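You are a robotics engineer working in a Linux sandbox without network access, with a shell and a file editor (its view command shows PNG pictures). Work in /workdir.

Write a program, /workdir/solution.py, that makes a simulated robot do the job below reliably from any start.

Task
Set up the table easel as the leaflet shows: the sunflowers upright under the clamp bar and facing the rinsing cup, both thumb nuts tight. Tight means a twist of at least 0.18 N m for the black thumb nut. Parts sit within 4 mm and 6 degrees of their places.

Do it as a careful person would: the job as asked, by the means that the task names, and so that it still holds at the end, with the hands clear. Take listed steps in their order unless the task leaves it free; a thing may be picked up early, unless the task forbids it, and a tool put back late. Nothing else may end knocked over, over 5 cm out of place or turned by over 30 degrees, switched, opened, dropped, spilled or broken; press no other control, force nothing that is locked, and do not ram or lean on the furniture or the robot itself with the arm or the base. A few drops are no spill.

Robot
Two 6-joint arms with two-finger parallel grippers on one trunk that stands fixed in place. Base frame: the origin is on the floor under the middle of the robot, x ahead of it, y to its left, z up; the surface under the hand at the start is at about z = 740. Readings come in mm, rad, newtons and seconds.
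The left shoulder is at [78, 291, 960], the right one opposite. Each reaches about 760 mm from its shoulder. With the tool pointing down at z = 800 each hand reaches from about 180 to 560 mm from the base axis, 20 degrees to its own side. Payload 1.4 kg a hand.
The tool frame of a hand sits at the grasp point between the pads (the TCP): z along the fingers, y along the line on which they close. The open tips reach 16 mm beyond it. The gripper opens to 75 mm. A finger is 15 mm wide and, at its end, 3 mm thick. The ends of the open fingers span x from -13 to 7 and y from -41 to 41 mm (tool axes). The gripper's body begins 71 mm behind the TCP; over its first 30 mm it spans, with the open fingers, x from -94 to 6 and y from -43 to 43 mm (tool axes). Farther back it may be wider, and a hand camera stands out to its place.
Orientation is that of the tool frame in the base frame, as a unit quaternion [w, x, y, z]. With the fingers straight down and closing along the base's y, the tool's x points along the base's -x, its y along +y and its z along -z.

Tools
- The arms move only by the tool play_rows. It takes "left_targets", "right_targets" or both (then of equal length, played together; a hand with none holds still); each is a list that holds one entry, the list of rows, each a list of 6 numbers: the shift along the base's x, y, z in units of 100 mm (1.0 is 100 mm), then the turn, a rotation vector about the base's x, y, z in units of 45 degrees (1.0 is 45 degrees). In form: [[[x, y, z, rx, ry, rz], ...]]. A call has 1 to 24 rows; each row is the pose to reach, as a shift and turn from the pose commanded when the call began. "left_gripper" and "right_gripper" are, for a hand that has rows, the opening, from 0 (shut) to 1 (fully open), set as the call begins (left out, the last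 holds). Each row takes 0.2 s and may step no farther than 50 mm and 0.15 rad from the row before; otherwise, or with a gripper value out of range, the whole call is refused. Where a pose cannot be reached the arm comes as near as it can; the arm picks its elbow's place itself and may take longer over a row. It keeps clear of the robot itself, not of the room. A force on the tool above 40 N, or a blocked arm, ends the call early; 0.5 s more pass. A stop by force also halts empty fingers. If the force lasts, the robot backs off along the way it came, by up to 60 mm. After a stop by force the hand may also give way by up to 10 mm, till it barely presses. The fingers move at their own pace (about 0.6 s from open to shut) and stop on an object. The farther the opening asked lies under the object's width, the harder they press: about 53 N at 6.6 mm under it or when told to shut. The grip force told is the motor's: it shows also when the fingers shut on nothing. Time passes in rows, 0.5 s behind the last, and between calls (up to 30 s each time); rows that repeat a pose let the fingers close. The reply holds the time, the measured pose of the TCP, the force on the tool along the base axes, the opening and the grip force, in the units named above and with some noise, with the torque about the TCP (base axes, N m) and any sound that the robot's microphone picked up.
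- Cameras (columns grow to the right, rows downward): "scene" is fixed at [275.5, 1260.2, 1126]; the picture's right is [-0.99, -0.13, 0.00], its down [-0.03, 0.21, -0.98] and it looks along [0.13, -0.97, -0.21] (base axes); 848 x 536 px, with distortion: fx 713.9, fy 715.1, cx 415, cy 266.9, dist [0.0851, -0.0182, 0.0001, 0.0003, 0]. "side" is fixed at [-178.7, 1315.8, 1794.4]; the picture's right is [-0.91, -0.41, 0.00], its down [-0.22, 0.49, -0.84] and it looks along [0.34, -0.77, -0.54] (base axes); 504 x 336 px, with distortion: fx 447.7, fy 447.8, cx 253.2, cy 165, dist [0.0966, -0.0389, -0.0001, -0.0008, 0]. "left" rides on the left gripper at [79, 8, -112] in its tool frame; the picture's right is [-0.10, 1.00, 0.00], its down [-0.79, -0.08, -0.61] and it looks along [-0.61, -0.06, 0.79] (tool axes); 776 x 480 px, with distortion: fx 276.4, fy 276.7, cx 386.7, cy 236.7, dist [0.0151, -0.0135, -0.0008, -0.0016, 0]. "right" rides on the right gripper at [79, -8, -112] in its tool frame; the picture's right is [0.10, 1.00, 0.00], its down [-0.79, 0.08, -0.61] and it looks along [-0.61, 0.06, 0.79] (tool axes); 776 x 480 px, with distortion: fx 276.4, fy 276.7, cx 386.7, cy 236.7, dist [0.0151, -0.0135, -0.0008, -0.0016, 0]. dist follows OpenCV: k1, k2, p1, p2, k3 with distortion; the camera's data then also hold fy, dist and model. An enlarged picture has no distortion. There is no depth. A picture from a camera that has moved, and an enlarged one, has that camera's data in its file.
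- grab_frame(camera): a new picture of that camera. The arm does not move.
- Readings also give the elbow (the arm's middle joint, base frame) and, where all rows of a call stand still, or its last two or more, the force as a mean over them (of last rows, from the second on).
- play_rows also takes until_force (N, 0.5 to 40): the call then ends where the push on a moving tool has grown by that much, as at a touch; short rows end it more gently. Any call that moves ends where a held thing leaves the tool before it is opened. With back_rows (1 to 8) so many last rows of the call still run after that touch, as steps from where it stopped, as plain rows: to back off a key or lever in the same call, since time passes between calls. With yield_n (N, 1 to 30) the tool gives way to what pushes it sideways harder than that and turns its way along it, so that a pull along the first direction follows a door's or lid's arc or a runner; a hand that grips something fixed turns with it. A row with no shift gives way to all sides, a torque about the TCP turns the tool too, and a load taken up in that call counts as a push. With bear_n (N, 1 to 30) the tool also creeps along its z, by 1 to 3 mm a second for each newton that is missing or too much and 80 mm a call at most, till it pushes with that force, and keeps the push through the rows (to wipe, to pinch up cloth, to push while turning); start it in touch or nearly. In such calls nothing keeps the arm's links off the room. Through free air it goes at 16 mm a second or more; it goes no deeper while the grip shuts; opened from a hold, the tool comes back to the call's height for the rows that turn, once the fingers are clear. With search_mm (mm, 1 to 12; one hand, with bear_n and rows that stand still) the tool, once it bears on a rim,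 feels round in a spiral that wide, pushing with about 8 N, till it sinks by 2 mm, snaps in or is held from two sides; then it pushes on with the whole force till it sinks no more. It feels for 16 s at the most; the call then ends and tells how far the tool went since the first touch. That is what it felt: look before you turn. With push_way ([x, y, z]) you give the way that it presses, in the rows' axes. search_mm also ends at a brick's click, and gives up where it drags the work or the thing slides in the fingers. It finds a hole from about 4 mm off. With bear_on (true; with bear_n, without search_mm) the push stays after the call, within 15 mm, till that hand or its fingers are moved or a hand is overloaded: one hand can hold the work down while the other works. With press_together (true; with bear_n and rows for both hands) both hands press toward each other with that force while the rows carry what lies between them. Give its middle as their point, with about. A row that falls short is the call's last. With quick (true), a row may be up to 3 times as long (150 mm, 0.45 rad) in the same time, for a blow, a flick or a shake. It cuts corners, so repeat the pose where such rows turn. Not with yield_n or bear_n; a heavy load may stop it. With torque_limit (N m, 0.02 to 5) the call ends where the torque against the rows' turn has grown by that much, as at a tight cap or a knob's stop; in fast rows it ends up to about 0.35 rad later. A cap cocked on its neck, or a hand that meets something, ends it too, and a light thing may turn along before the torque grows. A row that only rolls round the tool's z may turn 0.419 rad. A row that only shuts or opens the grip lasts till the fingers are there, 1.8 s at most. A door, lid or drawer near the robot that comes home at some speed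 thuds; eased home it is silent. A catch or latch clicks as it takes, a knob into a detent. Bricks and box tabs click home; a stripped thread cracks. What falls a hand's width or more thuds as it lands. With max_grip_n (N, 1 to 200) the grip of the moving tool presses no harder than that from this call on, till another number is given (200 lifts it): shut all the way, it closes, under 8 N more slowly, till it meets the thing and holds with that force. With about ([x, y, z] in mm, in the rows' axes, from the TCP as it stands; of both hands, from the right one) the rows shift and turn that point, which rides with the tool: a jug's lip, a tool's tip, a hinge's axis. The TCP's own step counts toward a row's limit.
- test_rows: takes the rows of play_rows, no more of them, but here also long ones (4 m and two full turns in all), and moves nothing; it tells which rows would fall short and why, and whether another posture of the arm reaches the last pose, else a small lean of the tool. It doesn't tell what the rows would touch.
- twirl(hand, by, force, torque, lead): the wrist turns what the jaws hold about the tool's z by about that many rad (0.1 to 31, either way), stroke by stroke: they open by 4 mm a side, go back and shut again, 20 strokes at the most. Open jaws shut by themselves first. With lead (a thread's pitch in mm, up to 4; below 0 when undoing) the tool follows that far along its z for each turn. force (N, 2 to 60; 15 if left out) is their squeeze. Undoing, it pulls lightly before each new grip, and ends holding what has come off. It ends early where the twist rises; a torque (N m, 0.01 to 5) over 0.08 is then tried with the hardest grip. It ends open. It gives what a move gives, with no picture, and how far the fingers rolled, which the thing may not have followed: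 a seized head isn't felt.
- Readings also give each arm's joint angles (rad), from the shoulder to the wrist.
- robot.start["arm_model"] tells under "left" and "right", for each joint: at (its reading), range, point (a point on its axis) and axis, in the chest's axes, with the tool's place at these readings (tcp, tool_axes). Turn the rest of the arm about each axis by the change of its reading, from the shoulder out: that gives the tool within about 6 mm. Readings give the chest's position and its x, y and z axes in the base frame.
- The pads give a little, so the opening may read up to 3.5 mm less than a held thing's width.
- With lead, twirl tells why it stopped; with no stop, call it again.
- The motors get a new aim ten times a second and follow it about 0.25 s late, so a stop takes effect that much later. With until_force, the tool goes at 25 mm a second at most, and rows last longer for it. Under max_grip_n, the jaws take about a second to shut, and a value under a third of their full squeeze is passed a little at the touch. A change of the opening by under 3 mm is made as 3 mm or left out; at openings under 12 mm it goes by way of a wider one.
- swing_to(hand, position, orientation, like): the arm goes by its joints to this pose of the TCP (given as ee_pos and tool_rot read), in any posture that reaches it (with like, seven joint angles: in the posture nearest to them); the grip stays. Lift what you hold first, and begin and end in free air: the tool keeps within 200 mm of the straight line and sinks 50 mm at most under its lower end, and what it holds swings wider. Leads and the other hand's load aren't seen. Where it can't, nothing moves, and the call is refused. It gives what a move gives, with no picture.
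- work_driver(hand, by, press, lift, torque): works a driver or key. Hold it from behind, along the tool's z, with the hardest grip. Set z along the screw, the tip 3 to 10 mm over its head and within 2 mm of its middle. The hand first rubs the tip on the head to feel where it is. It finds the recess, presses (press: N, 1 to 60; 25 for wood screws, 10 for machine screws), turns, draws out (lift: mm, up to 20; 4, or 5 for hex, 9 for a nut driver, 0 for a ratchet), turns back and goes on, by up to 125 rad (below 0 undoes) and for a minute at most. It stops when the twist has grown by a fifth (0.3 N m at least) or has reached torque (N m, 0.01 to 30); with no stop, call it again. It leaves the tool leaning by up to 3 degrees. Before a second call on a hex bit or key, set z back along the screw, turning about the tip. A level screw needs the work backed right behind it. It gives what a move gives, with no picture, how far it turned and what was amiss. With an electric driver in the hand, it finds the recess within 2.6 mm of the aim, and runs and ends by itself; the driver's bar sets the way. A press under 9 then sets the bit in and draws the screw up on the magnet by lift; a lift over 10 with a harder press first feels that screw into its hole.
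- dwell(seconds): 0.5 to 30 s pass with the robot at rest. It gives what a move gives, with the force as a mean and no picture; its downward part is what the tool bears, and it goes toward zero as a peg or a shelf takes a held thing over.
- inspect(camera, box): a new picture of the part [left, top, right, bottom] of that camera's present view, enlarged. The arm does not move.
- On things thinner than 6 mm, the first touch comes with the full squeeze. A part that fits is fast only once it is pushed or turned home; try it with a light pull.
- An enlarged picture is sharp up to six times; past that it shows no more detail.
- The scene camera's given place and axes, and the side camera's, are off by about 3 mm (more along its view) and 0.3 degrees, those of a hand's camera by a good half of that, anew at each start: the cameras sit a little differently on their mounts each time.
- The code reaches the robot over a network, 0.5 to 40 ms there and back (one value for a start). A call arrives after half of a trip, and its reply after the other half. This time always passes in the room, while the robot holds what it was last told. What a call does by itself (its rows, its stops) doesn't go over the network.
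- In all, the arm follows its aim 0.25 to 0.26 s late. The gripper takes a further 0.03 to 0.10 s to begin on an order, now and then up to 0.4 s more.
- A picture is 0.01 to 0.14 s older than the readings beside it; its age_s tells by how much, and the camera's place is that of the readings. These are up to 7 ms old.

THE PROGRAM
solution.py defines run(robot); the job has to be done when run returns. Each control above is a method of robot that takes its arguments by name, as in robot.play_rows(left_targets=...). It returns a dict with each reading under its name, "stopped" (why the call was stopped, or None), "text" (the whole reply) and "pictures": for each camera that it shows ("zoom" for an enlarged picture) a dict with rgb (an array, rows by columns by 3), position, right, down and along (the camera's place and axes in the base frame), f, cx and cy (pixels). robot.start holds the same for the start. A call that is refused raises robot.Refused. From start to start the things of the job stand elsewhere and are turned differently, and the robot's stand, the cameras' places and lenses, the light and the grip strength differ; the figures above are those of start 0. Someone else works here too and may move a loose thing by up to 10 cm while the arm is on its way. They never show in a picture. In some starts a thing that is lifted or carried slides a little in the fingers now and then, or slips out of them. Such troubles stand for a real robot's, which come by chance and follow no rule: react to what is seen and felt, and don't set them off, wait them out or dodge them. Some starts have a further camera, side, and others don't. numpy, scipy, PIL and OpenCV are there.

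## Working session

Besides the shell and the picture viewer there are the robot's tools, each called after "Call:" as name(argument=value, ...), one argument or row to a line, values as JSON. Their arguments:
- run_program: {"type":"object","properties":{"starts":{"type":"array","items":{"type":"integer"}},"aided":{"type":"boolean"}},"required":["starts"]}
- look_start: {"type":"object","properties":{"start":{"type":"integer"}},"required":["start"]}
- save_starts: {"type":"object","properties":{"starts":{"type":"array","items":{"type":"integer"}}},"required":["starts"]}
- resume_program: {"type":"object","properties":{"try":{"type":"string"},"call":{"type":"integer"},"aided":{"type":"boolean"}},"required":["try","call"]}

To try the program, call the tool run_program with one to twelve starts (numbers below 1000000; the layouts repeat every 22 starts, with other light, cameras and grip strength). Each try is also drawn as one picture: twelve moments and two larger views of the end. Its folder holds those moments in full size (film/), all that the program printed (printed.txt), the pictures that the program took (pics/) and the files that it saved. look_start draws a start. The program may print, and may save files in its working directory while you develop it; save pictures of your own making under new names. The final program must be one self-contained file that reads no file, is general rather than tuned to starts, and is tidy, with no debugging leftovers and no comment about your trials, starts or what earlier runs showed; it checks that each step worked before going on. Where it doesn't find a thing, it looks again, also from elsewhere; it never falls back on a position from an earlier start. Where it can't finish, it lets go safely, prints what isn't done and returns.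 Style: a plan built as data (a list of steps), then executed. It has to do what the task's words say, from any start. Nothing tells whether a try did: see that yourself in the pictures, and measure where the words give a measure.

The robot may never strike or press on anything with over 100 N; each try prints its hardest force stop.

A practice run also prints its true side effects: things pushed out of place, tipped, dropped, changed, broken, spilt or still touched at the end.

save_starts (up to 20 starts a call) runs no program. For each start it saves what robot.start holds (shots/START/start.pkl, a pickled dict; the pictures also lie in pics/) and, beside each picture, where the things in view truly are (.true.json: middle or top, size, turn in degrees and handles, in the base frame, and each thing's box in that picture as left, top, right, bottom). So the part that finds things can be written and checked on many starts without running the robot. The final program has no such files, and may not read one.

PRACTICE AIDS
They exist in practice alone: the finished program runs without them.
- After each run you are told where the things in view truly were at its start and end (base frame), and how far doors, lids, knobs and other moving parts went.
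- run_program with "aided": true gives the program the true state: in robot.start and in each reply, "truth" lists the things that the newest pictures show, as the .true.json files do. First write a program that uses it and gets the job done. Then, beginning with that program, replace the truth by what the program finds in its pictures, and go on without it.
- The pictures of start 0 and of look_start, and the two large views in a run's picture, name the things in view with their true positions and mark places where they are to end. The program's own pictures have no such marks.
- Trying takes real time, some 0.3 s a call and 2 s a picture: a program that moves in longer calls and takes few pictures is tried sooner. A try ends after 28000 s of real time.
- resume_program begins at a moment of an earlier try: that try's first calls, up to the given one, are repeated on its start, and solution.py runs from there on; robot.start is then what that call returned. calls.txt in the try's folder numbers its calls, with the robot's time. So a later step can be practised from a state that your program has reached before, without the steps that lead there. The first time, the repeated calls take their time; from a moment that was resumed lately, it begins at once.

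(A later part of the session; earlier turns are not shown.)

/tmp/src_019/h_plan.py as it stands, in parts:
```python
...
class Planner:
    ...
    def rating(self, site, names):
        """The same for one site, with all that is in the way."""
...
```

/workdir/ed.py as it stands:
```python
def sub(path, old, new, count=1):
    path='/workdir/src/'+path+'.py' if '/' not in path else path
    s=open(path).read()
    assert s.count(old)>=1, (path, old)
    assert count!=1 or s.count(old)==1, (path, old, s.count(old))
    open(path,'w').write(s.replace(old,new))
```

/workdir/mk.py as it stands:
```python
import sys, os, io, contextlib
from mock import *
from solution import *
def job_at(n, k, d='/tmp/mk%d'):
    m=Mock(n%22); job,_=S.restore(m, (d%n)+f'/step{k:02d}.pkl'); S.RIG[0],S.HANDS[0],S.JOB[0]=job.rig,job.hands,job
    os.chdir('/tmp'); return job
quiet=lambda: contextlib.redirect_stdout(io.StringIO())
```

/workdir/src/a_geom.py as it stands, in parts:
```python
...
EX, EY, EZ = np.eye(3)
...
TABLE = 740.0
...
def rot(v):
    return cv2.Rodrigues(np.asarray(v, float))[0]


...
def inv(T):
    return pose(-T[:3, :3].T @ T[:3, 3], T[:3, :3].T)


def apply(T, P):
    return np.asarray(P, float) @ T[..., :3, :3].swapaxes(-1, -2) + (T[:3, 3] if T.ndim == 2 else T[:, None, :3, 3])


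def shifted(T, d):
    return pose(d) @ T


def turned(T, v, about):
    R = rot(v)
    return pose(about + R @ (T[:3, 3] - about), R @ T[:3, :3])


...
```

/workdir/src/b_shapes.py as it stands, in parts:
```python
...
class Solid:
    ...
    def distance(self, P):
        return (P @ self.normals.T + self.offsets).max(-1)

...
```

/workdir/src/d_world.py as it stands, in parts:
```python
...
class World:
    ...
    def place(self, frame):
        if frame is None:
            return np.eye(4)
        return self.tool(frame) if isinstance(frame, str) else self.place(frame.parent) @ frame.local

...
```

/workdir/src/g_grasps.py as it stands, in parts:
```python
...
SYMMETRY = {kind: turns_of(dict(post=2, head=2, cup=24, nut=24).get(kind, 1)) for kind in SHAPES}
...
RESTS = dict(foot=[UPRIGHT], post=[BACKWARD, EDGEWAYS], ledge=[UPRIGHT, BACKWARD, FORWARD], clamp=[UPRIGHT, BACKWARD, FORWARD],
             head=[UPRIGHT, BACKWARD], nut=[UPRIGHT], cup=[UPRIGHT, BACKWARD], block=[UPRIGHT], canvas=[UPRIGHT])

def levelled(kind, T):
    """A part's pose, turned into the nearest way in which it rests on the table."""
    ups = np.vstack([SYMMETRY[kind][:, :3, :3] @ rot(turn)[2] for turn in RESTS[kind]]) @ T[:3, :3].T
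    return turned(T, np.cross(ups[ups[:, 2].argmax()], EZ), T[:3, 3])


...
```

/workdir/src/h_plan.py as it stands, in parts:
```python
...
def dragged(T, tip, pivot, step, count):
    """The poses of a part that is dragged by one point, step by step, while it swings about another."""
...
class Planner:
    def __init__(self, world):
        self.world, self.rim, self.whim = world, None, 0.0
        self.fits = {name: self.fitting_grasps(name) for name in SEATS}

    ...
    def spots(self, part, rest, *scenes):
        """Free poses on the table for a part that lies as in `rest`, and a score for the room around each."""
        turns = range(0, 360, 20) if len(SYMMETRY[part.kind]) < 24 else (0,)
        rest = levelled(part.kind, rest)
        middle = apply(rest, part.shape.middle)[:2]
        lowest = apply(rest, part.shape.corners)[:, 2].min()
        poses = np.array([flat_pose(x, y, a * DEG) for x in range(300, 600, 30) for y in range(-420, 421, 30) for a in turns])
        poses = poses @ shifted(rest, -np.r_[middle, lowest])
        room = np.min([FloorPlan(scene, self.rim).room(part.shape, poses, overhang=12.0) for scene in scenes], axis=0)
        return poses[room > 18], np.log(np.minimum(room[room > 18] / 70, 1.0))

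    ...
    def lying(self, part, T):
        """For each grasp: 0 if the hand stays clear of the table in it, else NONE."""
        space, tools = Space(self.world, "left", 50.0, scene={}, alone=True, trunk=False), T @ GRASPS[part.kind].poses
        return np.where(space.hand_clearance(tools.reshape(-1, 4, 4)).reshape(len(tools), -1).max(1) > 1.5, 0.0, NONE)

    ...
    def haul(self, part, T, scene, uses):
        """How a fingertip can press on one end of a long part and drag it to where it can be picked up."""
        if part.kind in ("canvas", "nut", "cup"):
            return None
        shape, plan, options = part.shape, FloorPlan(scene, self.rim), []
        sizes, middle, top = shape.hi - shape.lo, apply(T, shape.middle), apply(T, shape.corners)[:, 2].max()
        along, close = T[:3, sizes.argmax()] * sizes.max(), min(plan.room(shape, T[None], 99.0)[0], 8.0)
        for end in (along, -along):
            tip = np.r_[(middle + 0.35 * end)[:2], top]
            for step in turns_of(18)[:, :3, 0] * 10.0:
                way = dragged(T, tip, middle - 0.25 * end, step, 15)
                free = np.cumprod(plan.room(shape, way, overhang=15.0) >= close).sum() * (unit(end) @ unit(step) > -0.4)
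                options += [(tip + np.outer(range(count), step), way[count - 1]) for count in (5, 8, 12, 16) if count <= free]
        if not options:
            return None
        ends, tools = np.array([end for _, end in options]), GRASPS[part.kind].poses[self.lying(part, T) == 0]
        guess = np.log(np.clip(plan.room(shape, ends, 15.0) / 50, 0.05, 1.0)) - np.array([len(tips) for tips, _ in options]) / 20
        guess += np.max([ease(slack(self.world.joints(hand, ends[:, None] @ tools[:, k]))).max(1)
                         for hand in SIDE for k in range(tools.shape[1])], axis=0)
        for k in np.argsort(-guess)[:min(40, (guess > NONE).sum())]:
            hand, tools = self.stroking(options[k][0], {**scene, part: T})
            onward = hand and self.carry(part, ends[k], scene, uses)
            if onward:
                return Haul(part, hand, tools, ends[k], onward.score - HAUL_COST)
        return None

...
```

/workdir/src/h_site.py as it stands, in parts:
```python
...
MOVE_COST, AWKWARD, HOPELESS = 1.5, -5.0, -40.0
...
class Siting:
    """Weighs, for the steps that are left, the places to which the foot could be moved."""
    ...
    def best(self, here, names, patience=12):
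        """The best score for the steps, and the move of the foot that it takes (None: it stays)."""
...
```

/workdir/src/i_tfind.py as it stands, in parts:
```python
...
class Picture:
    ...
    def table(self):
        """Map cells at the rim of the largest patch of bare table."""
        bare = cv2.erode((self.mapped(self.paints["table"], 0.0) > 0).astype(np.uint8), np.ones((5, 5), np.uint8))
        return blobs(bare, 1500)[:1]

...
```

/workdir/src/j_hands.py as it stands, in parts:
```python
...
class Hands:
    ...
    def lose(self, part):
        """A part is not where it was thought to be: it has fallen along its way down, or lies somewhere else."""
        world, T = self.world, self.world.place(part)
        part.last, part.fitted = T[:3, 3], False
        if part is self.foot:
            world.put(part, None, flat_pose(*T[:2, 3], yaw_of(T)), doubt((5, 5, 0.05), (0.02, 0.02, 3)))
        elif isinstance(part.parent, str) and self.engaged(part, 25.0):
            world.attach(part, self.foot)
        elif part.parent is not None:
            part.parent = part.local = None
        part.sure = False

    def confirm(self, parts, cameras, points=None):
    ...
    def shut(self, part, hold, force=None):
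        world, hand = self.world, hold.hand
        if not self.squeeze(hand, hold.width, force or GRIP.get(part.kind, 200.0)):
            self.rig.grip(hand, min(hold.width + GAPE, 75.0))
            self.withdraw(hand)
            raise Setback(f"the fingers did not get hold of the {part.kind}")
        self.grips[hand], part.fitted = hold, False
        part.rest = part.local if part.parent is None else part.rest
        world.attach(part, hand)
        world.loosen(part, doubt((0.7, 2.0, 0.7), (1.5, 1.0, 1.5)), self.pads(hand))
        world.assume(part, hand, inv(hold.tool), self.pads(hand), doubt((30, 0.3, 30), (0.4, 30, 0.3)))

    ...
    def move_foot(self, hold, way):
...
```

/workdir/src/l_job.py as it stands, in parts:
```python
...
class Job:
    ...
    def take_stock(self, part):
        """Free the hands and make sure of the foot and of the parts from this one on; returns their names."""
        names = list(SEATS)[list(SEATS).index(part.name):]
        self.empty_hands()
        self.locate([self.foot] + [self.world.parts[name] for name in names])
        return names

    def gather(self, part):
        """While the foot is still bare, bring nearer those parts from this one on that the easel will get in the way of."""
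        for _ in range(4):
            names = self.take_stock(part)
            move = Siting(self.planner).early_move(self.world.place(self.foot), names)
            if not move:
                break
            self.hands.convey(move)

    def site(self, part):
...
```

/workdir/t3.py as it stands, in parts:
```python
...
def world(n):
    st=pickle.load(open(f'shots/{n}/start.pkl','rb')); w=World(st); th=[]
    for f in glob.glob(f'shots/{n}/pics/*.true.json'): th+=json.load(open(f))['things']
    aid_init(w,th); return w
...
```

```bash
cd /workdir; cat src/d_world.py src/e_space.py
```

```text
# ---------------------------------------------------------------- what is known of the scene

SEEN = 0.62
PIVOT = np.array([400.0, 0.0, 850.0])
PLAY = np.array([0.12, 0.05, 0.02, 0.03, 0.10, 0.06]) * DEG
WOBBLE = np.array([0.07, 0.07, 0.07, 0.16, 0.13, 0.09]) * DEG
# An arm's errors: joint offsets, their slopes, passing errors, base shift and tilt, camera shift and tilt.
OFFSET, SLOPE, PASSING, BASE, MOUNT = (slice(6 * k, 6 * k + 6) for k in range(5))
ARM_DOUBT = np.r_[np.array([1.2, 0.8, 0.8, 2.0, 2.0, 2.0]) * DEG, np.array([0.2, 0.3, 0.2, 0.3, 0.45, 0.15]) * DEG, WOBBLE,
                  6.0, 6.0, 5.0, 0.4 * DEG, 0.7 * DEG, 1e-5, 1.5, 1.5, 2.2, np.full(3, 0.2 * DEG)]
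CAMERA_DOUBT = np.r_[3.0, 3.0, 5.0, np.full(3, 0.3 * DEG)]
PARTS = dict(foot="foot", leaflet="leaflet", canvas="canvas", block="block", ledge="ledge", post1="post", post2="post",
             clamp="clamp", head="head", cup="cup", nut1="nut", nut2="nut")


def doubt(shift, turn):
    """Standard deviations of a pose: millimetres along and degrees about three axes."""
    return np.r_[np.ones(3) * shift, np.ones(3) * turn * DEG]


def carry(T, point=(0, 0, 0)):
    """Maps a small shift and turn in a frame's own axes, about a point of it, to one about PIVOT in base axes."""
    R = T[:3, :3]
    return np.block([[R, skew(apply(T, point) - PIVOT) @ R], [np.zeros((3, 3)), R]])


def nudge(T, x, point=(0, 0, 0)):
    R, point = rot(x[3:]), np.asarray(point, float)
    return T @ pose(x[:3] + point - R @ point, R)


def besides(screens, part):
    return [body for owner, bodies in screens.items() if owner is not part for body in bodies]


class Part:
    def __init__(self, name, kind, first):
        self.name, self.kind, self.shape = name, kind, SHAPES[kind]
        self.at = slice(first, first + 6)
        self.parent = self.local = self.rest = self.last = None
        self.sure = self.fitted = False
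        self.misses = 0

    @property
    def known(self):
        return self.local is not None

    @property
    def dropped(self):
        return self.rest is not None and not self.known


class World:
    """A Kalman filter over the arms' errors, the cameras' errors and the poses of the parts."""

    def __init__(self, start):
        self.arm = {"left": 0, "right": 30}
        self.fixed = {"scene": slice(60, 66), "side": slice(66, 72)}
        self.parts = {name: Part(name, kind, 72 + 6 * k) for k, (name, kind) in enumerate(PARTS.items())}
        self.x = np.zeros(72 + 6 * len(PARTS))
        self.P = np.diag(np.r_[ARM_DOUBT, ARM_DOUBT, CAMERA_DOUBT, CAMERA_DOUBT, np.ones(6 * len(PARTS))] ** 2)
        self.lens = {name: View(picture) for name, picture in start["pictures"].items()}
        self.q, self.play, self.mount, self.opening = {}, {}, {}, {}
        self.flex = {hand: np.zeros(6) for hand in SIDE}
        for hand in SIDE:
            self.errors(hand)[OFFSET][1], self.errors(hand)[BASE][4] = 0.6 * DEG, -0.8 * DEG
            self.q[hand], self.play[hand] = joints_of(hand, start["arm_model"][hand]["at"]), np.zeros(6)
            self.mount[hand] = inv(forward(hand, self.q[hand])) @ self.lens[hand].given
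            self.opening[hand] = start[hand + "_width"]

    def errors(self, hand):
        return self.x[self.arm[hand]:self.arm[hand] + 30]

    def present(self):
        return [part for part in self.parts.values() if part.known]

    def held(self, hand):
        return next((part for part in self.parts.values() if part.parent == hand), None)

    def assembly(self, part):
        """A part and the rigid parts that are fitted to it."""
        return [part] + [p for p in self.present() if p.parent is part and p.fitted and p.kind != "canvas"]

    def carrier(self, part):
        """The hand that carries a part, by itself or by what it sits on; None if it stands on the table."""
        return self.carrier(part.parent) if isinstance(part.parent, Part) else part.parent

    # The arms

    @staticmethod
    def bends(q):
        bend = q - (0.0, 0.4, 1.5, 1.0, 0.0, 0.0)
        bend[..., 3] = np.tanh(3 * (math.pi - q[..., 1:4].sum(-1)) - 1.0)
        return bend

    def twist(self, hand, q):
        e = self.errors(hand)
        return e[OFFSET] + e[SLOPE] * self.bends(q) + e[PASSING] + self.play[hand] + self.flex[hand]

    def base(self, hand):
        return nudge(np.eye(4), self.errors(hand)[BASE], arm_base(hand))

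    def tool(self, hand, q=None):
        """The tool's true pose at these joint readings."""
        q = self.q[hand] if q is None else q
        return self.base(hand) @ forward(hand, q + self.twist(hand, q))

    def joints(self, hand, T):
        """The joint readings at which the tool truly has this pose."""
        q = inverse(hand, inv(self.base(hand)) @ T)
        return q - self.twist(hand, q - self.twist(hand, q))

    def balls(self, hand, q=None, palm=True):
        """Centres and radii of balls that cover an arm."""
        q = self.q[hand] if q is None else q
        points, axes, T = chain(hand, q + self.twist(hand, q))
        centres, radii = arm_balls(points, axes)
        if palm:
            centres, radii = np.vstack([centres, apply(T, PALM_BALLS[:, :3])]), np.r_[radii, PALM_BALLS[:, 3]]
        return apply(self.base(hand), centres), radii

    def moved(self, hand, q):
        step = q - self.q[hand]
        self.q[hand] = q
        self.play[hand] = np.clip(self.play[hand] - step, -PLAY, PLAY)
        kept = np.exp(-np.maximum(np.abs(step) - 0.0012, 0) / 0.06 - max(np.linalg.norm(step) - 0.003, 0) / 0.3)
        i = np.arange(6) + self.arm[hand] + PASSING.start
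        self.x[i] *= kept
        self.P[i] *= kept[:, None]
        self.P[:, i] *= kept
        self.P[i, i] += WOBBLE ** 2 * (1 - kept ** 2)

    def flexed(self, hand, flex):
        """The links bend under a push by this much more than the joints read."""
        self.mistrust(hand, np.minimum(0.4 * np.abs(flex - self.flex[hand]), WOBBLE))
        self.flex[hand] = flex

    def mistrust(self, hand, sigma):
        """An arm's joints may be off by this much more."""
        i = np.arange(6) + self.arm[hand] + PASSING.start
        self.P[i, i] += np.square(sigma)

    # Frames: a hand's name, a part, or None for the room

    def place(self, frame):
        if frame is None:
            return np.eye(4)
        return self.tool(frame) if isinstance(frame, str) else self.place(frame.parent) @ frame.local

    def sensitivity(self, frame):
        if isinstance(frame, Part):
            J = self.sensitivity(frame.parent)
            J[:, frame.at] = carry(self.place(frame), frame.shape.middle)
            return J
        J = np.zeros((6, len(self.x)))
        if frame is not None:
            q, base = self.q[frame], self.base(frame)
            points, axes, _ = chain(frame, q + self.twist(frame, q))
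            axes = axes @ base[:3, :3].T
            joints = np.vstack([np.cross(axes, PIVOT - apply(base, points)).T, axes.T])
            J[:, self.arm[frame]:self.arm[frame] + 24] = np.hstack(
                [joints, joints * self.bends(q), joints, carry(base, arm_base(frame))])
        return J

    def camera(self, name):
        if name in SIDE:
            return nudge(self.tool(name) @ self.mount[name], self.errors(name)[MOUNT])
        return nudge(self.lens[name].given, self.x[self.fixed[name]])

    def camera_sensitivity(self, name):
        J = self.sensitivity(name if name in SIDE else None)
        at = slice(self.arm[name] + MOUNT.start, self.arm[name] + MOUNT.stop) if name in SIDE else self.fixed[name]
        J[:, at] = carry(self.camera(name))
        return J

    def spread(self, a, b, point):
        """The covariance of frame a's pose against frame b's, about a point, in base axes."""
        J = np.linalg.solve(carry(pose(point)), self.sensitivity(a) - self.sensitivity(b))
        return J @ self.P @ J.T

    # Changing what is known

    def remember(self):
        return self.x.copy(), self.P.copy(), [part.local for part in self.parts.values()]

    def recall(self, memory):
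        self.x, self.P = memory[0].copy(), memory[1].copy()
        for part, local in zip(self.parts.values(), memory[2]):
            part.local = local

    def put(self, part, parent, local, sigma):
        part.parent, part.local, part.sure, part.misses = parent, local, True, 0
        self.P[part.at] = self.P[:, part.at] = 0.0
        self.loosen(part, sigma)

    def loosen(self, part, sigma, axes=None):
        """The part may have moved by sigma along and about the given axes (its own, if none are given)."""
        A = np.eye(6) if axes is None else np.linalg.solve(carry(self.place(part), part.shape.middle), carry(axes))
        self.P[part.at, part.at] += A @ np.diag(np.square(sigma)) @ A.T

    def sway(self, degrees):
        """Each post may have leaned by so much in its mortise, taking along all that is on it."""
        A = np.zeros((len(self.x), 2, 2))
        for part in self.present():
            if part.parent is self.parts["foot"] and part.kind != "cup":
                x, _, z = apply(part.local, part.shape.middle) - (BEAM_TOP - MORTISE / 2) * EZ
                bar = part.kind not in ("post", "nut")
                for k, side in enumerate(np.array([-0.5, 0.5]) / POST_X):
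                    share = 0.5 + side * x
                    moves = np.array([[-z * share * EY, share * EX - bar * side * z * EZ], [z * share * EX, (not bar) * share * EY]])
                    A[part.at, k] = (moves @ part.local[:3, :3]).reshape(2, 6).T
        A = A.reshape(-1, 4) * degrees * DEG
        self.P += A @ A.T

    def attach(self, part, parent):
        T = self.place(part)
        A = np.eye(len(self.x))
        A[part.at] += np.linalg.solve(carry(T, part.shape.middle), self.sensitivity(part.parent) - self.sensitivity(parent))
        self.P = A @ self.P @ A.T
        part.parent, part.local = parent, inv(self.place(parent)) @ T

    def relabel(self, part, turn):
        """Give a symmetric part another of its equivalent frames."""
        A = np.kron(np.eye(2), turn[:3, :3].T)
        part.local = part.local @ turn
        self.P[part.at] = A @ self.P[part.at]
        self.P[:, part.at] = self.P[:, part.at] @ A.T

    def learn(self, J, information, pull):
        PJ = self.P @ J.T
        gain = PJ @ np.linalg.inv(np.eye(len(J)) + information @ J @ PJ)
        dx = gain @ pull
        self.P -= gain @ information @ PJ.T
        self.P = (self.P + self.P.T) / 2
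        self.x[:72] += dx[:72]
        for part in self.present():
            part.local = nudge(part.local, dx[part.at], part.shape.middle)

    def assume(self, part, frame, local, axes, sigma):
        """Take in that a part has this pose in a frame, to within sigma along and about the given axes."""
        J = np.linalg.solve(carry(axes), self.sensitivity(part) - self.sensitivity(frame))
        D = inv(axes) @ self.place(frame) @ local @ inv(self.place(part)) @ axes
        self.learn(J, np.diag(sigma ** -2.0), np.r_[D[:3, 3], rotvec(D[:3, :3])] / sigma ** 2)

    # Pictures

    def arm_bodies(self, hand, q=None, margin=6.0, opening=None):
        q = self.q[hand] if q is None else q
        T, half = self.tool(hand, q), (self.opening[hand] if opening is None else opening) / 2
        bodies = [(FINGERS[s], T @ pose((0, s * half, 0)), margin / 3) for s in (-1, 1)]
        bodies += [(solid, T, margin) for solid in PALM]
        return bodies + [(BALL, pose(c), r) for c, r in zip(*self.balls(hand, q, palm=False))]

    def screens(self, camera, q=None):
        """Everything that may stand in a camera's way, by owner; for a hand's camera, with that arm in posture q."""
        bodies = {part: [(solid, T, -0.6) for T in [self.place(part)] for solid in part.shape.solids]
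                  for part in self.present() if part.sure}
        for hand in SIDE:
            arm = self.arm_bodies(hand, q if hand == camera else None)
            bodies[hand] = arm[:4] + arm[6:] if hand == camera else arm
        return {**bodies, None: [(CHEST, np.eye(4), 5.0)]}

    def fit(self, view, camera, part, screens=None, spread=None):
        T = self.place(part)
        J = np.linalg.solve(carry(pose(apply(T, part.shape.middle))),
                            self.sensitivity(part) - self.camera_sensitivity(camera))
        spread = J @ self.P @ J.T if spread is None else spread
        return J, align(view, self.camera(camera), part.shape, T, spread, besides(screens or self.screens(camera), part))

    def take_in(self, part, J, fit):
        floor = np.diag((doubt(1.0, 0.3) if part.kind == "leaflet" else doubt(0.08, 0.04)) ** 2)
        soften = np.linalg.inv(np.eye(6) + fit.information @ floor) * (0.3 if part.kind in ("leaflet", "canvas") else 1.0)
        self.learn(J, soften @ fit.information, soften @ fit.pull)

    def see(self, view, camera, parts=None):
        """Refine the parts from a picture; returns the fit of each that should show in it."""
        result, screens = {}, self.screens(camera)
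        for part in parts or sorted(self.present(), key=lambda p: (p.shape.wood_below < 0, -p.shape.radius)):
            J, fit = self.fit(view, camera, part, screens) if part.sure else (None, None)
            if fit is None:
                continue
            result[part.name] = fit
            if fit.found > SEEN:
                self.take_in(part, J, fit)
                if np.abs(fit.error[:3]).max() > 1.0:
                    screens = self.screens(camera)
        return result
# ---------------------------------------------------------------- room to move

CRUISE, DICE = 20.0, np.random.default_rng(0)
JOINT_COST = np.array([1.6, 1.4, 1.2, 0.9, 0.9, 0.7])


class Space:
    """What one arm, with this opening and this load, has to keep clear of.

    `load` is a list of (shape, pose in the tool's frame); `scene` maps parts to their poses.
    """

    def __init__(self, world, hand, opening, load=(), scene=None, alone=False, trunk=True):
        self.world, self.hand, self.load = world, hand, list(load)
        if scene is None:
            scene = {part: world.place(part) for part in world.present() if world.carrier(part) != hand}
        skin = hand_skin(opening)
        self.own = len(skin)
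        self.points = np.vstack([skin] + [apply(local, shape.skin) for shape, local in load])
        self.spare = np.zeros(len(self.points))
        self.spare[:self.own] = np.clip(-0.07 * skin[:, 2], 0.0, 7.0)
        self.centre = (self.points.min(0) + self.points.max(0)) / 2
        self.radius = np.linalg.norm(self.points - self.centre, axis=1).max() + 40.0
        self.bodies = [(solid, inv(T), 8.0 if part.kind == "leaflet" else 0.0)
                       for part, T in scene.items() for solid in part.shape.solids]
        self.bodies += [(solid, np.eye(4), 5.0) for solid in TRUNK + SURROUNDINGS if trunk]
        self.other = None if alone else world.balls(OTHER[hand])

    def hand_clearance(self, T):
        """The least gap (mm, 40 at most) between the hand or its load and the things around, for an array of poses."""
        P, centre = apply(T, self.points), apply(T, self.centre[None])[:, 0]
        gaps = np.minimum((P[..., 2] - self.spare).min(1) - TABLE, 40.0)
        for solid, back, extra in self.bodies:
            near = solid.distance(apply(back, centre)) < self.radius
            if near.any():
                distances = solid.distance(apply(back, P[near])) - self.spare - extra
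                gaps[near] = np.minimum(gaps[near], distances.min(1))
        return gaps

    def clearance(self, q):
        """The same for the whole arm, for an array of postures."""
        T = self.world.tool(self.hand, q)
        P = apply(T, self.points)
        balls, radii = self.world.balls(self.hand, q, palm=False)
        gaps = np.minimum(self.hand_clearance(T), (balls[..., 2] - radii).min(1) - 8.0 - TABLE)
        for solid, back, extra in self.bodies:
            gaps = np.minimum(gaps, (solid.distance(apply(back, balls[:, 3:])) - radii[3:]).min(1) - 6.0 - extra)
        gaps = np.minimum(gaps, self.gap_to_balls(P[:, :self.own:3], balls[:, :5], radii[:5]) + 5.0)
        if self.load:
            gaps = np.minimum(gaps, self.gap_to_balls(P[:, self.own::2], balls[:, :12], radii[:12]))
        if self.other is not None:
            gaps = np.minimum(gaps, self.gap_to_other(q))
        return gaps

    def gap_to_other(self, q):
        centres, sizes = self.other
        balls, radii = self.world.balls(self.hand, q, palm=False)
        links = (np.linalg.norm(balls[:, :, None] - centres, axis=-1) - radii[:, None] - sizes).min((1, 2))
        return np.minimum(links, self.gap_to_balls(apply(self.world.tool(self.hand, q), self.points[::2]), centres[None], sizes)) - 8.0

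    @staticmethod
    def gap_to_balls(P, centres, radii):
        squares = (P * P).sum(-1)[..., None] - 2 * P @ centres.swapaxes(1, 2) + (centres * centres).sum(-1)[:, None]
        return (np.sqrt(np.maximum(squares.min(1), 0.0)) - radii).min(1)

    def route(self, start, goal, tries=500):
        """Postures that lead from start to goal by free straight stretches in joint space, or None."""
        ends = np.array([start, goal])
        tight = np.minimum(self.clearance(ends), CRUISE) - 2.0
        narrow = min(slack(ends).min() - 0.01, 0.03)

        def free(a, b):
            """The postures on the way from a to b, as far as it is free, and whether that is all the way."""
            q = np.linspace(a, b, int(span(b - a) / 0.06) + 3)
            need = np.minimum((tight + 35.0 * span(q[:, None] - ends)).min(1), CRUISE)
            for first in range(1, len(q), 5):
                some = slice(first, first + 5)
                blocked = (self.clearance(q[some]) < need[some]) | (slack(q[some]) < narrow)
                if blocked.any():
                    return q[:first + blocked.argmax()], False
            return q, True

        def grow(tree, target):
            """A tree holds ways from one end; lengthen the one that ends nearest to the target."""
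            way = tree[span(np.array([way[-1] for way in tree]) - target).argmin()]
            q, arrived = free(way[-1], target)
            tree += [way + [posture] for posture in q[1:][::-1][0 if arrived else 1::5][::-1]]
            return way + [target] if arrived else None

        if free(start, goal)[1]:
            return [start, goal]
        trees = [[[start]], [[goal]]]
        for k in range(tries):
            tree, count = trees[k % 2], len(trees[k % 2])
            grow(tree, self.near(tree[DICE.integers(count)][-1]))
            rest = len(tree) > count and grow(trees[1 - k % 2], tree[-1][-1])
            if rest:
                way = tree[-1] + rest[-2::-1]
                return straightened(way[::-1] if k % 2 else way, lambda a, b: free(a, b)[1])
        return None

    def near(self, q):
        """A posture to try from q: by the joints, or with the tool shifted (mostly up and back) and turned about the vertical."""
        if DICE.random() < 0.35:
            return np.clip(q + DICE.normal(0, 0.6, 6) / JOINT_COST, Q_LOW, Q_HIGH)
        T = forward(self.hand, q)
        shift = DICE.normal(50 * EZ - 40 * T[:3, 2], 70) * DICE.uniform(0.4, 1.6)
        return inverse(self.hand, shifted(turned(T, DICE.normal(0, 0.5) * DICE.random() * EZ, T[:3, 3]), shift))


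def span(step):
    return np.linalg.norm(step * JOINT_COST, axis=-1)


def straightened(way, free):
    """The way without needless corners, and with those that stay drawn in."""
    for _ in range(3):
        short, done = [way[0]], 0
        for k in range(1, len(way)):
            if k > done:
                done = next((j for j in range(len(way) - 1, k, -1) if free(short[-1], way[j])), k)
                short.append(way[done])
        way = short
        for k in range(1, len(way) - 1):
            corner = way[k] + DICE.uniform(0.2, 0.5) * ((way[k - 1] + way[k + 1]) / 2 - way[k])
            if free(way[k - 1], corner) and free(corner, way[k + 1]):
                way[k] = corner
    return way
```

```bash
cd /workdir; cp -r src /workdir/src_024; cat t21.py | head -60; cat mock.py | head -120; cat exp/log.py | head -120
```

```text
from mk import *
import cv2
def draw(w,extra=(),title='',mark=None):
    s=0.55; im=np.full((int(800*s),int(1400*s),3),255,np.uint8)
    px=lambda P: np.column_stack([(700-P[:,1])*s,(900-P[:,0])*s]).astype(np.int32)
    for p,T in [(p,w.place(p)) for p in w.present()]+list(extra):
        for so in p.shape.solids: cv2.polylines(im,[cv2.convexHull(px(apply(T,so.corners)))],True,(0,0,255) if p is mark else (0,0,0),1)
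        cv2.putText(im,p.name,tuple(int(v) for v in px(apply(T,p.shape.middle)[None])[0]),0,0.35,(255,0,0),1)
    for h in SIDE: cv2.circle(im,tuple(int(v) for v in px(arm_base(h)[None]+(50,0,0))[0]),6,(0,150,0),-1)
    cv2.putText(im,title,(5,15),0,0.5,(0,0,0),1); return im
def diag(job,name):
    w=job.world; pl=job.planner; p=w.parts[name]; T=w.place(p); G=GRASPS[p.kind]; sc=pl.scene(p); out=f'{name} at {apply(T,p.shape.middle).round()} {yaw_of(T)/DEG:.0f} foot {w.place(job.foot)[:2,3].round()} {yaw_of(w.place(job.foot))/DEG:.0f}'
    for h in SIDE:
        s0=slack(w.joints(h,T@G.poses)); free=pl.holds(h,p,T,{}); full=pl.holds(h,p,T,sc); use=pl.seat_scores(h,p,w.place(job.foot),sc,True)
        out+=f'\n   {h}: reach {(s0>0.025).any(1).sum()} (best {s0.max():.2f}) alone {(free>NONE).any(1).sum()} in scene {(full>NONE).any(1).sum()} seat {(use>NONE).any(1).sum()}'
    print(out)
if __name__=='__main__':
    ims=[]
    for n,k,name in ((0,8,'nut1'),(1,4,'ledge'),(9,10,'cup'),(12,5,'canvas'),(15,4,'ledge'),(19,7,'head'),(20,4,'ledge')):
        job=job_at(n,k); print(n,end=' '); diag(job,name); ims.append(draw(job.world,title=str(n),mark=job.world.parts[name]))
    ims.append(ims[0]*0+255); cv2.imwrite('/workdir/v.png',np.vstack([np.hstack(ims[k:k+2]) for k in range(0,8,2)]))
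import pickle, json, glob, time, os, sys
import solution as S, numpy as np
from scipy.spatial.transform import Rotation
WIDTH=[0]
if hasattr(S,'Hands'):
    _shut=S.Hands.shut
    def shut(self,part,hold,*a): WIDTH[0]=hold.width-0.8; return _shut(self,part,hold,*a)
    S.Hands.shut=shut; S.World.see=lambda *a,**k:{}; S.FRICTION*=0.01; S.KEEP[0]=False
    def scan(self,*a):
        if not self.world.parts['foot'].known: S.aid_init(self.world,self.rig.robot.start['truth'],1.0); leaflet(self.world); jitter(self.world); P=self.rim(); lo,hi=P.min(0)-(25,60),P.max(0)+(25,60); self.patches=[np.rint((np.array([[lo],[(lo[0],hi[1])],[hi],[(hi[0],lo[1])]])-S.MAP_CORNER)/S.MAP_CELL).astype(np.int32)]*3
        for p in self.world.present(): p.sure=True
    S.Finder.scan=scan; S.Eyes.watch=lambda *a,**k:[]; _sink=S.Hands.sink; S.STIFFNESS*=1000
if hasattr(S,'Wrench'):
    _draw=S.Wrench.draw
    def draw(self,hand,*a):
        m=self.rig.robot._r; m.r[hand+'_ft_torque']=[0,0,0.6 if len(a[-1])>10 else 0.1]; r=_draw(self,hand,*a); m.r[hand+'_ft_torque']=[0,0,0]; return r
    S.Wrench.draw=draw
def leaflet(w):
    p=w.parts['leaflet']
    if p.known: return
    plan=S.FloorPlan({q:w.place(q) for q in w.present()},np.array([[0,-800,0],[1100,-800,0],[1100,800,0],[0,800,0.]]))
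    rng=np.random.default_rng(int(abs(w.parts['cup'].local[0,3])))
    for k in range(300):
        T=S.flat_pose(rng.uniform(650,780+k/3),rng.uniform(-220,55),rng.uniform(-101,-81)*S.DEG)
        if plan.room(p.shape,T[None],99)[0]>15: break
    w.put(p,None,T,S.doubt(1,1))
JIT=[None]
def jitter(w):
    if JIT[0] is None: return
    rng=np.random.default_rng(JIT[0]); shift=np.r_[rng.normal(0,5,2),0]
    for p in w.present(): p.local=S.shifted(p.local,shift)
    for name in rng.choice(list(S.SEATS)+['foot'],2,replace=False):
        if name=='canvas': continue
        p=w.parts[name]; P=np.vstack([S.apply(q.local,q.shape.corners) for q in w.present()])
        plan=S.FloorPlan({q:w.place(q) for q in w.present() if q is not p},P)
        for k in range(100):
            a=rng.uniform(0,7); m=S.apply(p.local,p.shape.middle); T=S.shifted(S.turned(p.local,S.EZ*rng.normal(0,0.15),m),rng.uniform(30,100)*np.array([np.cos(a),np.sin(a),0]))
            if plan.room(p.shape,T[None],15)[0]>10 and np.hypot(*(S.apply(T,p.shape.middle)[:2]))<820: print('MOVED',name,(T-p.local)[:2,3].round()); p.local=T; break
class Mock:
    Refused=type('Refused',(Exception,),{})
    def __init__(s,n):
        s.start=pickle.load(open(f'/workdir/shots/{n}/start.pkl','rb'))
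        th={}
        for f in glob.glob(f'/workdir/shots/{n}/pics/*.true.json'):
            for t in json.load(open(f))['things']: th[(t['name'],tuple(t['centre']))]=t
        s.start['truth']=list(th.values()); s.n=0; s.rows=0; s.r=dict(s.start,**{'left_mean force':[0,0,0],'right_mean force':[0,0,0]},left_ft_torque=[0,0,0],right_ft_torque=[0,0,0],time=0,stopped=None,pictures={},text='')
        s.T={h:S.forward(h,S.joints_of(h,s.start[h+'_joint angles'])) for h in S.SIDE}
    def play_rows(s,**k):
        s.n+=1
        for h in S.SIDE:
            if h+'_targets' in k:
                rows=np.array(k[h+'_targets'][0]); s.rows+=len(rows); assert len(rows)<=24
                r=rows[-1]; T=s.T[h]; s.T[h]=T=S.pose(T[:3,3]+100*r[:3],S.rot(r[3:]*np.pi/4)@T[:3,:3]); q=S.inverse(h,T); sg=S.SIDE[h]
                s.r[h+'_joint angles']=[-sg*q[0],q[1],0,q[2],q[3],sg*q[4]+np.pi/2,sg*q[5]]; s.r[h+'_ee_pos']=list(T[:3,3])
                if h+'_gripper' in k: s.r[h+'_width']=75*k[h+'_gripper'] or WIDTH[0]; s.r[h+'_grasp_force']=50
        return dict(s.r)
    def adopt(s,rig):
        for h in S.SIDE:
            s.T[h]=rig.drives[h].aim; s.play_rows(**{h+'_targets':[[[0]*6]],h+'_gripper':rig.world.opening[h]/75})
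    def dwell(s,**k): return dict(s.r)
    def pic(s,c): p=dict(s.start['pictures'][c]); p['rgb']=p['rgb']*0; return p
    def grab_frame(s,camera): s.n+=1; return dict(pictures={camera:s.pic(camera)})
    def inspect(s,camera,box): s.n+=1; return dict(pictures={'zoom':s.pic(camera)})
if __name__=='__main__':
    os.chdir('/tmp')
    for n in map(int,sys.argv[1:]):
        JIT[0]=n if n>=22 else None; m=Mock(n%22); t=time.time(); S.run(m); print(n,m.n,m.rows,round(time.time()-t),flush=True); os.system(f'mkdir -p mk{n}; mv log.txt step*.pkl mk{n}/')
import functools
_T0 = time.time()
def _desc(a):
    if isinstance(a, Part): return a.name
    if isinstance(a, Hold): return f"<{a.hand} pad {apply(a.tool, PAD).round()} z {a.tool[:3, 2].round(1)} tilt {a.tilt / DEG:.0f} s {a.score:.1f}>"
    if isinstance(a, Haul): return f'<{a.hand} from {apply(a.tools[0], FINGERTIPS[0]).round()} to {apply(a.tools[-1], FINGERTIPS[0]).round()} z {a.tools[0][:3, 2].round(1)} end {_desc(a.end)}>'
    if isinstance(a, np.ndarray): return f'({a[:3, 3].round()} {yaw_of(a) / DEG:.0f})' if a.shape == (4, 4) else f'arr{a.shape}'
    if isinstance(a, (list, tuple)): return '[' + ' '.join(map(_desc, a)) + ']'
    return f'{a:.2f}' if isinstance(a, float) else str(a)
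RIG = [None]
def stamp():
    r = RIG[0]; return f"[{r.robot.n} {r.reply['time']:.0f}s {time.time() - _T0:.0f}r]"
def traced(cls, name, after=None, before=True):
    f = getattr(cls, name)
    @functools.wraps(f)
    def g(self, *a, **k):
        if before: print(stamp(), name, ' '.join(map(_desc, a)), flush=True)
        r = f(self, *a, **k)
        if after: after(self, r, *a, **k)
        return r
    setattr(cls, name, g)
HANDS = [None]
def state(hand):
    H = HANDS[0]; p = H.world.held(hand); r = H.rig.reply
    if not p or p.name not in SEATS: return ''
    try: h = H.height(p)
    except TypeError: return ''
    D = inv(H.seat(p, h)) @ H.world.place(p)
    return f"h {h:.1f} d {D[:2, 3]} r {rotvec(D[:3, :3]) / DEG} F {np.array(r[hand + '_contact_force'])} M {np.array(r[hand + '_ft_torque'])}"
def inhand(hand):
    H = HANDS[0]; p = H.world.held(hand); D = pose(-PAD) @ p.local @ H.grips[hand].tool @ pose(PAD)
    return f"inhand {D[:3, 3]} {rotvec(D[:3, :3]) / DEG} foot {H.world.place(H.foot)[:2, 3]} {yaw_of(H.world.place(H.foot)) / DEG:.1f}"
for _n in ('lose', 'trace', 'lift_out', 'grasp', 'put_down', 'haul', 'move_foot', 'bring', 'align', 'sink', 'release', 'park', 'station'): traced(Hands, _n)
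traced(Hands, 'shut', lambda s, r, p, h, *a: print('   shut', s.world.opening[h.hand], s.rig.reply[h.hand + '_grasp_force']), False)
traced(Hands, 'review', lambda s, r, h, *a, **k: print('  ', inhand(h), state(h)[:45]), False)
traced(Hands, 'inspect', lambda s, r, p, c: print('   SEATED', p.name, np.array(s.misfit(p, 0.0)), rel(s.world, p, s.foot)), False)
traced(Rig, "bear", lambda s, r, h, poses, point, force, **k: s.world.held(h) and print(f"     bear {len(poses)} {-force[2]:.0f}N", state(h)), False)
traced(Rig, 'settle', lambda s, r, h, *a: print(f'     settle {r:.2f}', state(h)), False)
_reconsider = Eyes.reconsider
def _reconsider_logged(self, parts, verdicts, before):
    if all(v.clear for v in verdicts): return verdicts
    n = RIG[0].robot.n; keep, KEEP[0] = KEEP[0], False; w = self.world; was = {p: w.place(p) for p in parts}
    if keep: pickle.dump(dict(world=world_dump(w), before=before, parts=[p.name for p in parts], views=[({**{a: b for a, b in v.__dict__.items() if a not in ('rgb', 'smooth')}, 'png': cv2.imencode('.png', v.rgb)[1]}, c) for v, c in self.views]), open(f'case{n:04d}.pkl', 'wb'))
    r = _reconsider(self, parts, verdicts, before); KEEP[0] = keep
    print('     DOUBT', n, '; '.join(f"{p.name} {a.best:.2f}/{a.found:.0f} -> {b.best:.2f}/{b.found:.0f} {b.clear} moved {np.abs(apply(w.place(p), p.shape.corners) - apply(was[p], p.shape.corners)).max():.1f}" for p, a, b in zip(parts, verdicts, r) if not a.clear))
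    if keep and r is not verdicts:
        for k, (v, c) in enumerate(self.views): cv2.imwrite(f'o{n:04d}_{k}.jpg', overlay(w, v, c), [cv2.IMWRITE_JPEG_QUALITY, 85])
    return r
Eyes.reconsider = _reconsider_logged
def world_dump(w):
    return dict(world={a: b for a, b in w.__dict__.items() if a not in ('parts', 'lens')},
                lens={c: {a: b for a, b in v.__dict__.items() if a not in ('rgb', 'smooth')} for c, v in w.lens.items()},
                parts={c: {**{a: b for a, b in p.__dict__.items() if a not in ('shape', 'parent')}, 'parent': ('P', p.parent.name) if isinstance(p.parent, Part) else p.parent} for c, p in w.parts.items()})
KEEP = [True]
def _saw(w, r, view, camera, parts=None):
    n = RIG[0].robot.n
    print(f'     see {n} {camera}', ' '.join(f'{k}:{f.found:.2f}' for k, f in r.items()))
    if KEEP[0]: cv2.imwrite(f'o{n:04d}.jpg', overlay(w, view, camera), [cv2.IMWRITE_JPEG_QUALITY, 85])
traced(World, 'see', _saw, False)
traced(Rig, 'grip', lambda s, r, h, o, *a, **k: print(f"     grip {o:.0f} -> {s.world.opening[h]} {s.reply[h + '_grasp_force']}N t {s.reply['time']}"), False)
traced(Finder, 'scan', lambda s, r, *a: print('   scanned:', ' '.join(f"{p.name}{apply(s.world.place(p), p.shape.middle).round().astype(int).tolist()}{yaw_of(s.world.place(p)) / DEG:.0f}".replace(' ', '') if p.sure else p.name + ':?' for p in s.world.parts.values())), False)
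traced(Job, 'recover')
traced(Wrench, 'start'); traced(Wrench, 'tighten'); traced(Wrench, 'approach')
def _turned(s, r, hand, seat, tool, start, end, press, **k):
    D = inv(seat) @ s.world.tool(hand) @ inv(tool); rep = s.rig.reply; lever = s.world.tool(hand)[:3, 3] - seat[:3, 3]
    tw = rep[hand + '_ft_torque'][2] + np.cross(lever / 1000, rep[hand + '_contact_force'])[2]
    print(f"     TURN {end / DEG:.0f} got {-yaw_of(D) / DEG:.1f} d {D[:3, 3]} tilt {math.acos(min(D[2, 2], 1)) / DEG:.1f} F {np.array(rep[hand + '_contact_force'])} M {np.array(rep[hand + '_ft_torque'])} tw {tw:.2f} w {rep[hand + '_width']} {'SOUND ' + rep['text'][-80:] if 'sound' in rep['text'].lower() else ''}")
traced(Wrench, 'turn', _turned, False)
traced(Wrench, 'take', lambda s, r, p, hold, h, f: print(stamp(), f"TAKE h {h:.2f} seen {s.hands.height(p):.1f} w {s.world.opening[hold.hand]} foot {s.world.place(s.hands.foot)[:2, 3]} {yaw_of(s.world.place(s.hands.foot)) / DEG:.1f} q {(s.world.q[hold.hand] / DEG).round()}"), False)
def _sited(s, r, here, names, patience=12):
    if patience == 12:
        site = r[1][1][-1] if r[1] else here
        print(stamp(), f'SITE {_desc(here)} -> {_desc(site)} score {r[0]:.1f} evals {len(s.ratings)}', ' '.join(f'{n}:{s.ratings.get((site.tobytes(), n), 0):.1f}' for n in names))
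traced(Siting, 'best', _sited, False)
def succeeds(text, action, *arguments):
    try:
        action(*arguments); return True
    except Setback as trouble:
        print(f"{text}: {trouble}"); return False
    except Exception as trouble:
        traceback.print_exc(file=sys.stdout); print(f"make BUG {text}: {trouble!r}"); return False
def _played(s, r, hand, poses, *a, **k):
    if r: print('   STOPPED', r, '| aim', (inverse(hand, poses[-1]) / DEG).round(), 'is', (s.world.q[hand] / DEG).round(), 'raw', s.reply[hand + '_joint angles'], 'poses', len(poses), '|', s.reply.get('text', '')[:300].replace('\n', ' '))
    if r and KEEP[0]: pickle.dump((hand, np.array(poses), {a: b for a, b in s.reply.items() if a != 'pictures'}), open(f'stop{s.robot.n:04d}.pkl', 'wb'))
traced(Rig, 'play', _played, False)
traced(Siting, 'early_move', lambda s, r, *a: r and print(f'   EARLY {r.part.name} {type(r).__name__} -> {r.score:.1f}'), False)
```

```bash
cd /workdir; grep -n "dropped\|levelled\|\.spread(\|copy\." src/*.py exp/*.py | grep -v "\.copy()" ; cat > /tmp/e.py <<'EOF'
from ed import sub
sub('g_grasps', '''def levelled(kind, T):
    """A part's pose, turned into the nearest way in which it rests on the table."""
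    ups = np.vstack([SYMMETRY[kind][:, :3, :3] @ rot(turn)[2] for turn in RESTS[kind]]) @ T[:3, :3].T
    return turned(T, np.cross(ups[ups[:, 2].argmax()], EZ), T[:3, 3])
''', '''def levelled(part, T):
    """A part's pose, tipped about its middle into the nearest way in which it rests on the table."""
    ups = np.vstack([SYMMETRY[part.kind][:, :3, :3] @ rot(turn)[2] for turn in RESTS[part.kind]]) @ T[:3, :3].T
    up = ups[ups[:, 2].argmax()]
    T = turned(T, np.cross(up, EZ) / np.sinc(math.acos(min(up[2], 1.0)) / math.pi), apply(T, part.shape.middle))
    return shifted(T, (TABLE - apply(T, part.shape.corners)[:, 2].min()) * EZ)


def surface(part, T, point):
    """The highest point of a part that lies straight over or under a point within it."""
    column = point + np.outer(np.arange(0.0, 40.0, 0.25), EZ)
    return column[np.min([solid.distance(apply(inv(T), column)) for solid in part.shape.solids], axis=0).clip(0.0)[::-1].argmin() * -1 - 1]
''')
sub('h_plan', '''        rest = levelled(part.kind, rest)
        middle = apply(rest, part.shape.middle)[:2]
        lowest = apply(rest, part.shape.corners)[:, 2].min()
''', '''        rest = levelled(part, rest)
''')
sub('h_plan', '''        poses = poses @ shifted(rest, -np.r_[middle, lowest])
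''', '''        poses = poses @ shifted(rest, -np.r_[apply(rest, part.shape.middle)[:2], TABLE])
''')
sub('h_plan', '''        sizes, middle, top = shape.hi - shape.lo, apply(T, shape.middle), apply(T, shape.corners)[:, 2].max()
''', '''        sizes, middle, flat = shape.hi - shape.lo, apply(T, shape.middle), levelled(part, T)
''')
sub('h_plan', '''            tip = np.r_[(middle + 0.35 * end)[:2], top]
''', '''            tip = surface(part, T, middle + 0.35 * end)
''')
sub('h_plan', "way = dragged(T, tip, middle", "way = dragged(flat, tip, middle")
sub('h_plan', "GRASPS[part.kind].poses[self.lying(part, T) == 0]", "GRASPS[part.kind].poses[self.lying(part, flat) == 0]")
sub('d_world', '''        self.sure = self.fitted = False
''', '''        self.sure = self.fitted = self.dropped = False
''')
sub('d_world', '''
    @property
    def dropped(self):
        return self.rest is not None and not self.known
''', '')
sub('j_hands', '''            part.parent = part.local = None
        part.sure = False
''', '''            part.parent, part.local, part.dropped = None, None, True
        part.sure = False
''')
sub('j_hands', "self.grips[hand], part.fitted = hold, False\n", "self.grips[hand], part.fitted, part.dropped = hold, False, False\n")
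sub('l_job', '''        names = self.take_stock(part)
        move = Siting(self.planner).best(self.world.place(self.foot), names)[1]
        if move:
            self.hands.move_foot(*move)
        return bool(move)
''', '''        names, siting = self.take_stock(part), Siting(self.planner)
        move = siting.best(self.world.place(self.foot), names)[1]
        if not move or siting.rating(move[1][-1], part.name) == HOPELESS:
            return False
        self.hands.move_foot(*move)
        return True
''')
EOF
python3 /tmp/e.py 2>&1 || PYTHONPATH=/workdir python3 /tmp/e.py; cat exp/dev.py | head -90
```

```text
src/c_view.py:51:        view, zoom = copy.copy(self), self.size[0] / (box[2] - box[0])
src/d_world.py:49:    def dropped(self):
src/g_grasps.py:20:def levelled(kind, T):
src/h_plan.py:235:        rest = levelled(part.kind, rest)
src/i_tfind.py:175:            if self.find(part, pictures, OUTLINES[part.kind][:None if thorough or part.dropped else 1], table):
src/i_tfind.py:234:        world, askew = self.world, 2.5 * part.dropped
exp/dev.py:46:    T = inv(w.place(b)) @ w.place(a); s = np.sqrt(np.diag(w.spread(a, b, apply(w.place(a), point))))
import pickle, time
np.set_printoptions(precision=2, suppress=True, linewidth=170)
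class Spy:
    def __init__(s, robot, n=0):
        s._r, s.start, s.n, s.truth, s.last = robot, robot.start, n, {}, None
    def __getattr__(s, k):
        f = getattr(s._r, k)
        if not callable(f) or k == 'Refused': return f
        def call(**kw):
            r = f(**kw); s.n += 1; s.last = r
            if r.get('truth'): s.truth = r['truth']
            if r.get('stopped'): print(f'  [{s.n}] {k} stopped:', r['stopped'])
            return r
        return call
def save_state(rig, name, extra=None):
    w = rig.world
    d = dict(x=w.x, P=w.P, q=w.q, play=w.play, mount=w.mount, opening=w.opening, n=rig.robot.n, extra=extra,
             lens={k: {a: b for a, b in v.__dict__.items() if a not in ('rgb', 'smooth')} for k, v in w.lens.items()},
             parts={k: {**{a: b for a, b in p.__dict__.items() if a not in ('shape', 'parent')}, 'parent': ('P', p.parent.name) if isinstance(p.parent, Part) else p.parent} for k, p in w.parts.items()},
             drives={h: dict(d.__dict__) for h, d in rig.drives.items()}, wextra={k: v for k, v in w.__dict__.items() if k in ('table',)})
    pickle.dump(d, open(name + '.pkl', 'wb')); print(f'## saved {name} at call {rig.robot.n}')
def load_state(robot, path):
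    d = pickle.load(open(path, 'rb'))
    w = World(pickle.load(open('/workdir/shots/0/start.pkl', 'rb')))
    for k in ('x', 'P', 'q', 'play', 'mount', 'opening'): setattr(w, k, d[k])
    w.__dict__.update(d.get('wextra', {}))
    w.lens = {}
    for k, v in d['lens'].items():
        w.lens[k] = View.__new__(View); w.lens[k].__dict__.update(v)
    for k, v in d['parts'].items():
        w.parts[k].__dict__.update(v)
        if isinstance(v['parent'], tuple): w.parts[k].parent = w.parts[v['parent'][1]]
    rig = Rig(Spy(robot, d['n']), w)
    for h, v in d['drives'].items(): rig.drives[h].__dict__.update(v)
    return rig, d['extra']
def shot(rig, cam, points, name, parts=None, learn=True):
    w = rig.world
    box = None if points is None else w.lens[cam].box(apply(inv(w.camera(cam)), np.array(points, float)))
    if points is not None and box is None: print('  not in view', cam, name); return
    v = rig.picture(cam, box); r = w.see(v, cam, parts) if learn else {}
    cv2.imwrite(f'o_{name}.png', overlay(w, v, cam)); cv2.imwrite(f'r_{name}.png', v.rgb[:, :, ::-1])
    print('  shot', name, cam, {k: round(f.found, 2) for k, f in r.items()})
    return r
def cube(c, r): return np.array(c) + r * np.vstack([np.eye(3), -np.eye(3)])
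def rel(w, a, b, point=(0, 0, 0)):
    T = inv(w.place(b)) @ w.place(a); s = np.sqrt(np.diag(w.spread(a, b, apply(w.place(a), point))))
    return f'{apply(T, point)} rot {rotvec(T[:3, :3]) / DEG} sd {s[:3]} {s[3:] / DEG}'
def feel(rig, h):
    r = rig.reply; return f"F {np.array(r[h + '_contact_force'])} M {np.array(r[h + '_ft_torque'])} w {r[h + '_width']} g {r[h + '_grasp_force']} t {r['time']}"
def goto(rig, h, T, **kw):
    w = rig.world; p = w.held(h); t = time.time()
    sp = Space(w, h, w.opening[h], [(p.shape, p.local)] if p else [])
    q = w.joints(h, T)
    assert slack(q) > 0, (h, q / DEG)
    way = sp.route(w.q[h], q)
    print(f'  route {h} {None if way is None else len(way)} {time.time() - t:.2f}s clear {sp.clearance(np.array([w.q[h], q]))}')
    assert way is not None
    return rig.follow(h, way[1:], **kw)
def aimcam(w, h, eye, target):
    best = None
    for a in np.arange(0, 2 * math.pi, 0.1):
        z = unit(np.array(target, float) - eye); x = unit(np.cross(z, EZ)); R = np.column_stack([x, np.cross(z, x), z]) @ rot(EZ * a) @ rot(-EX * 0.35)
        T = pose(eye, R) @ inv(w.mount[h]); q = w.joints(h, T); s = min(slack(q), 0.3) - 0.02 * abs(wrap(a))
        if best is None or s > best[0]: best = (s, T)
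    return best[1]
_load_state = load_state
def load_state(robot, path):
    rig, extra = _load_state(robot, path)
    if type(robot).__name__ == 'Mock': robot.adopt(rig)
    return rig, extra
```

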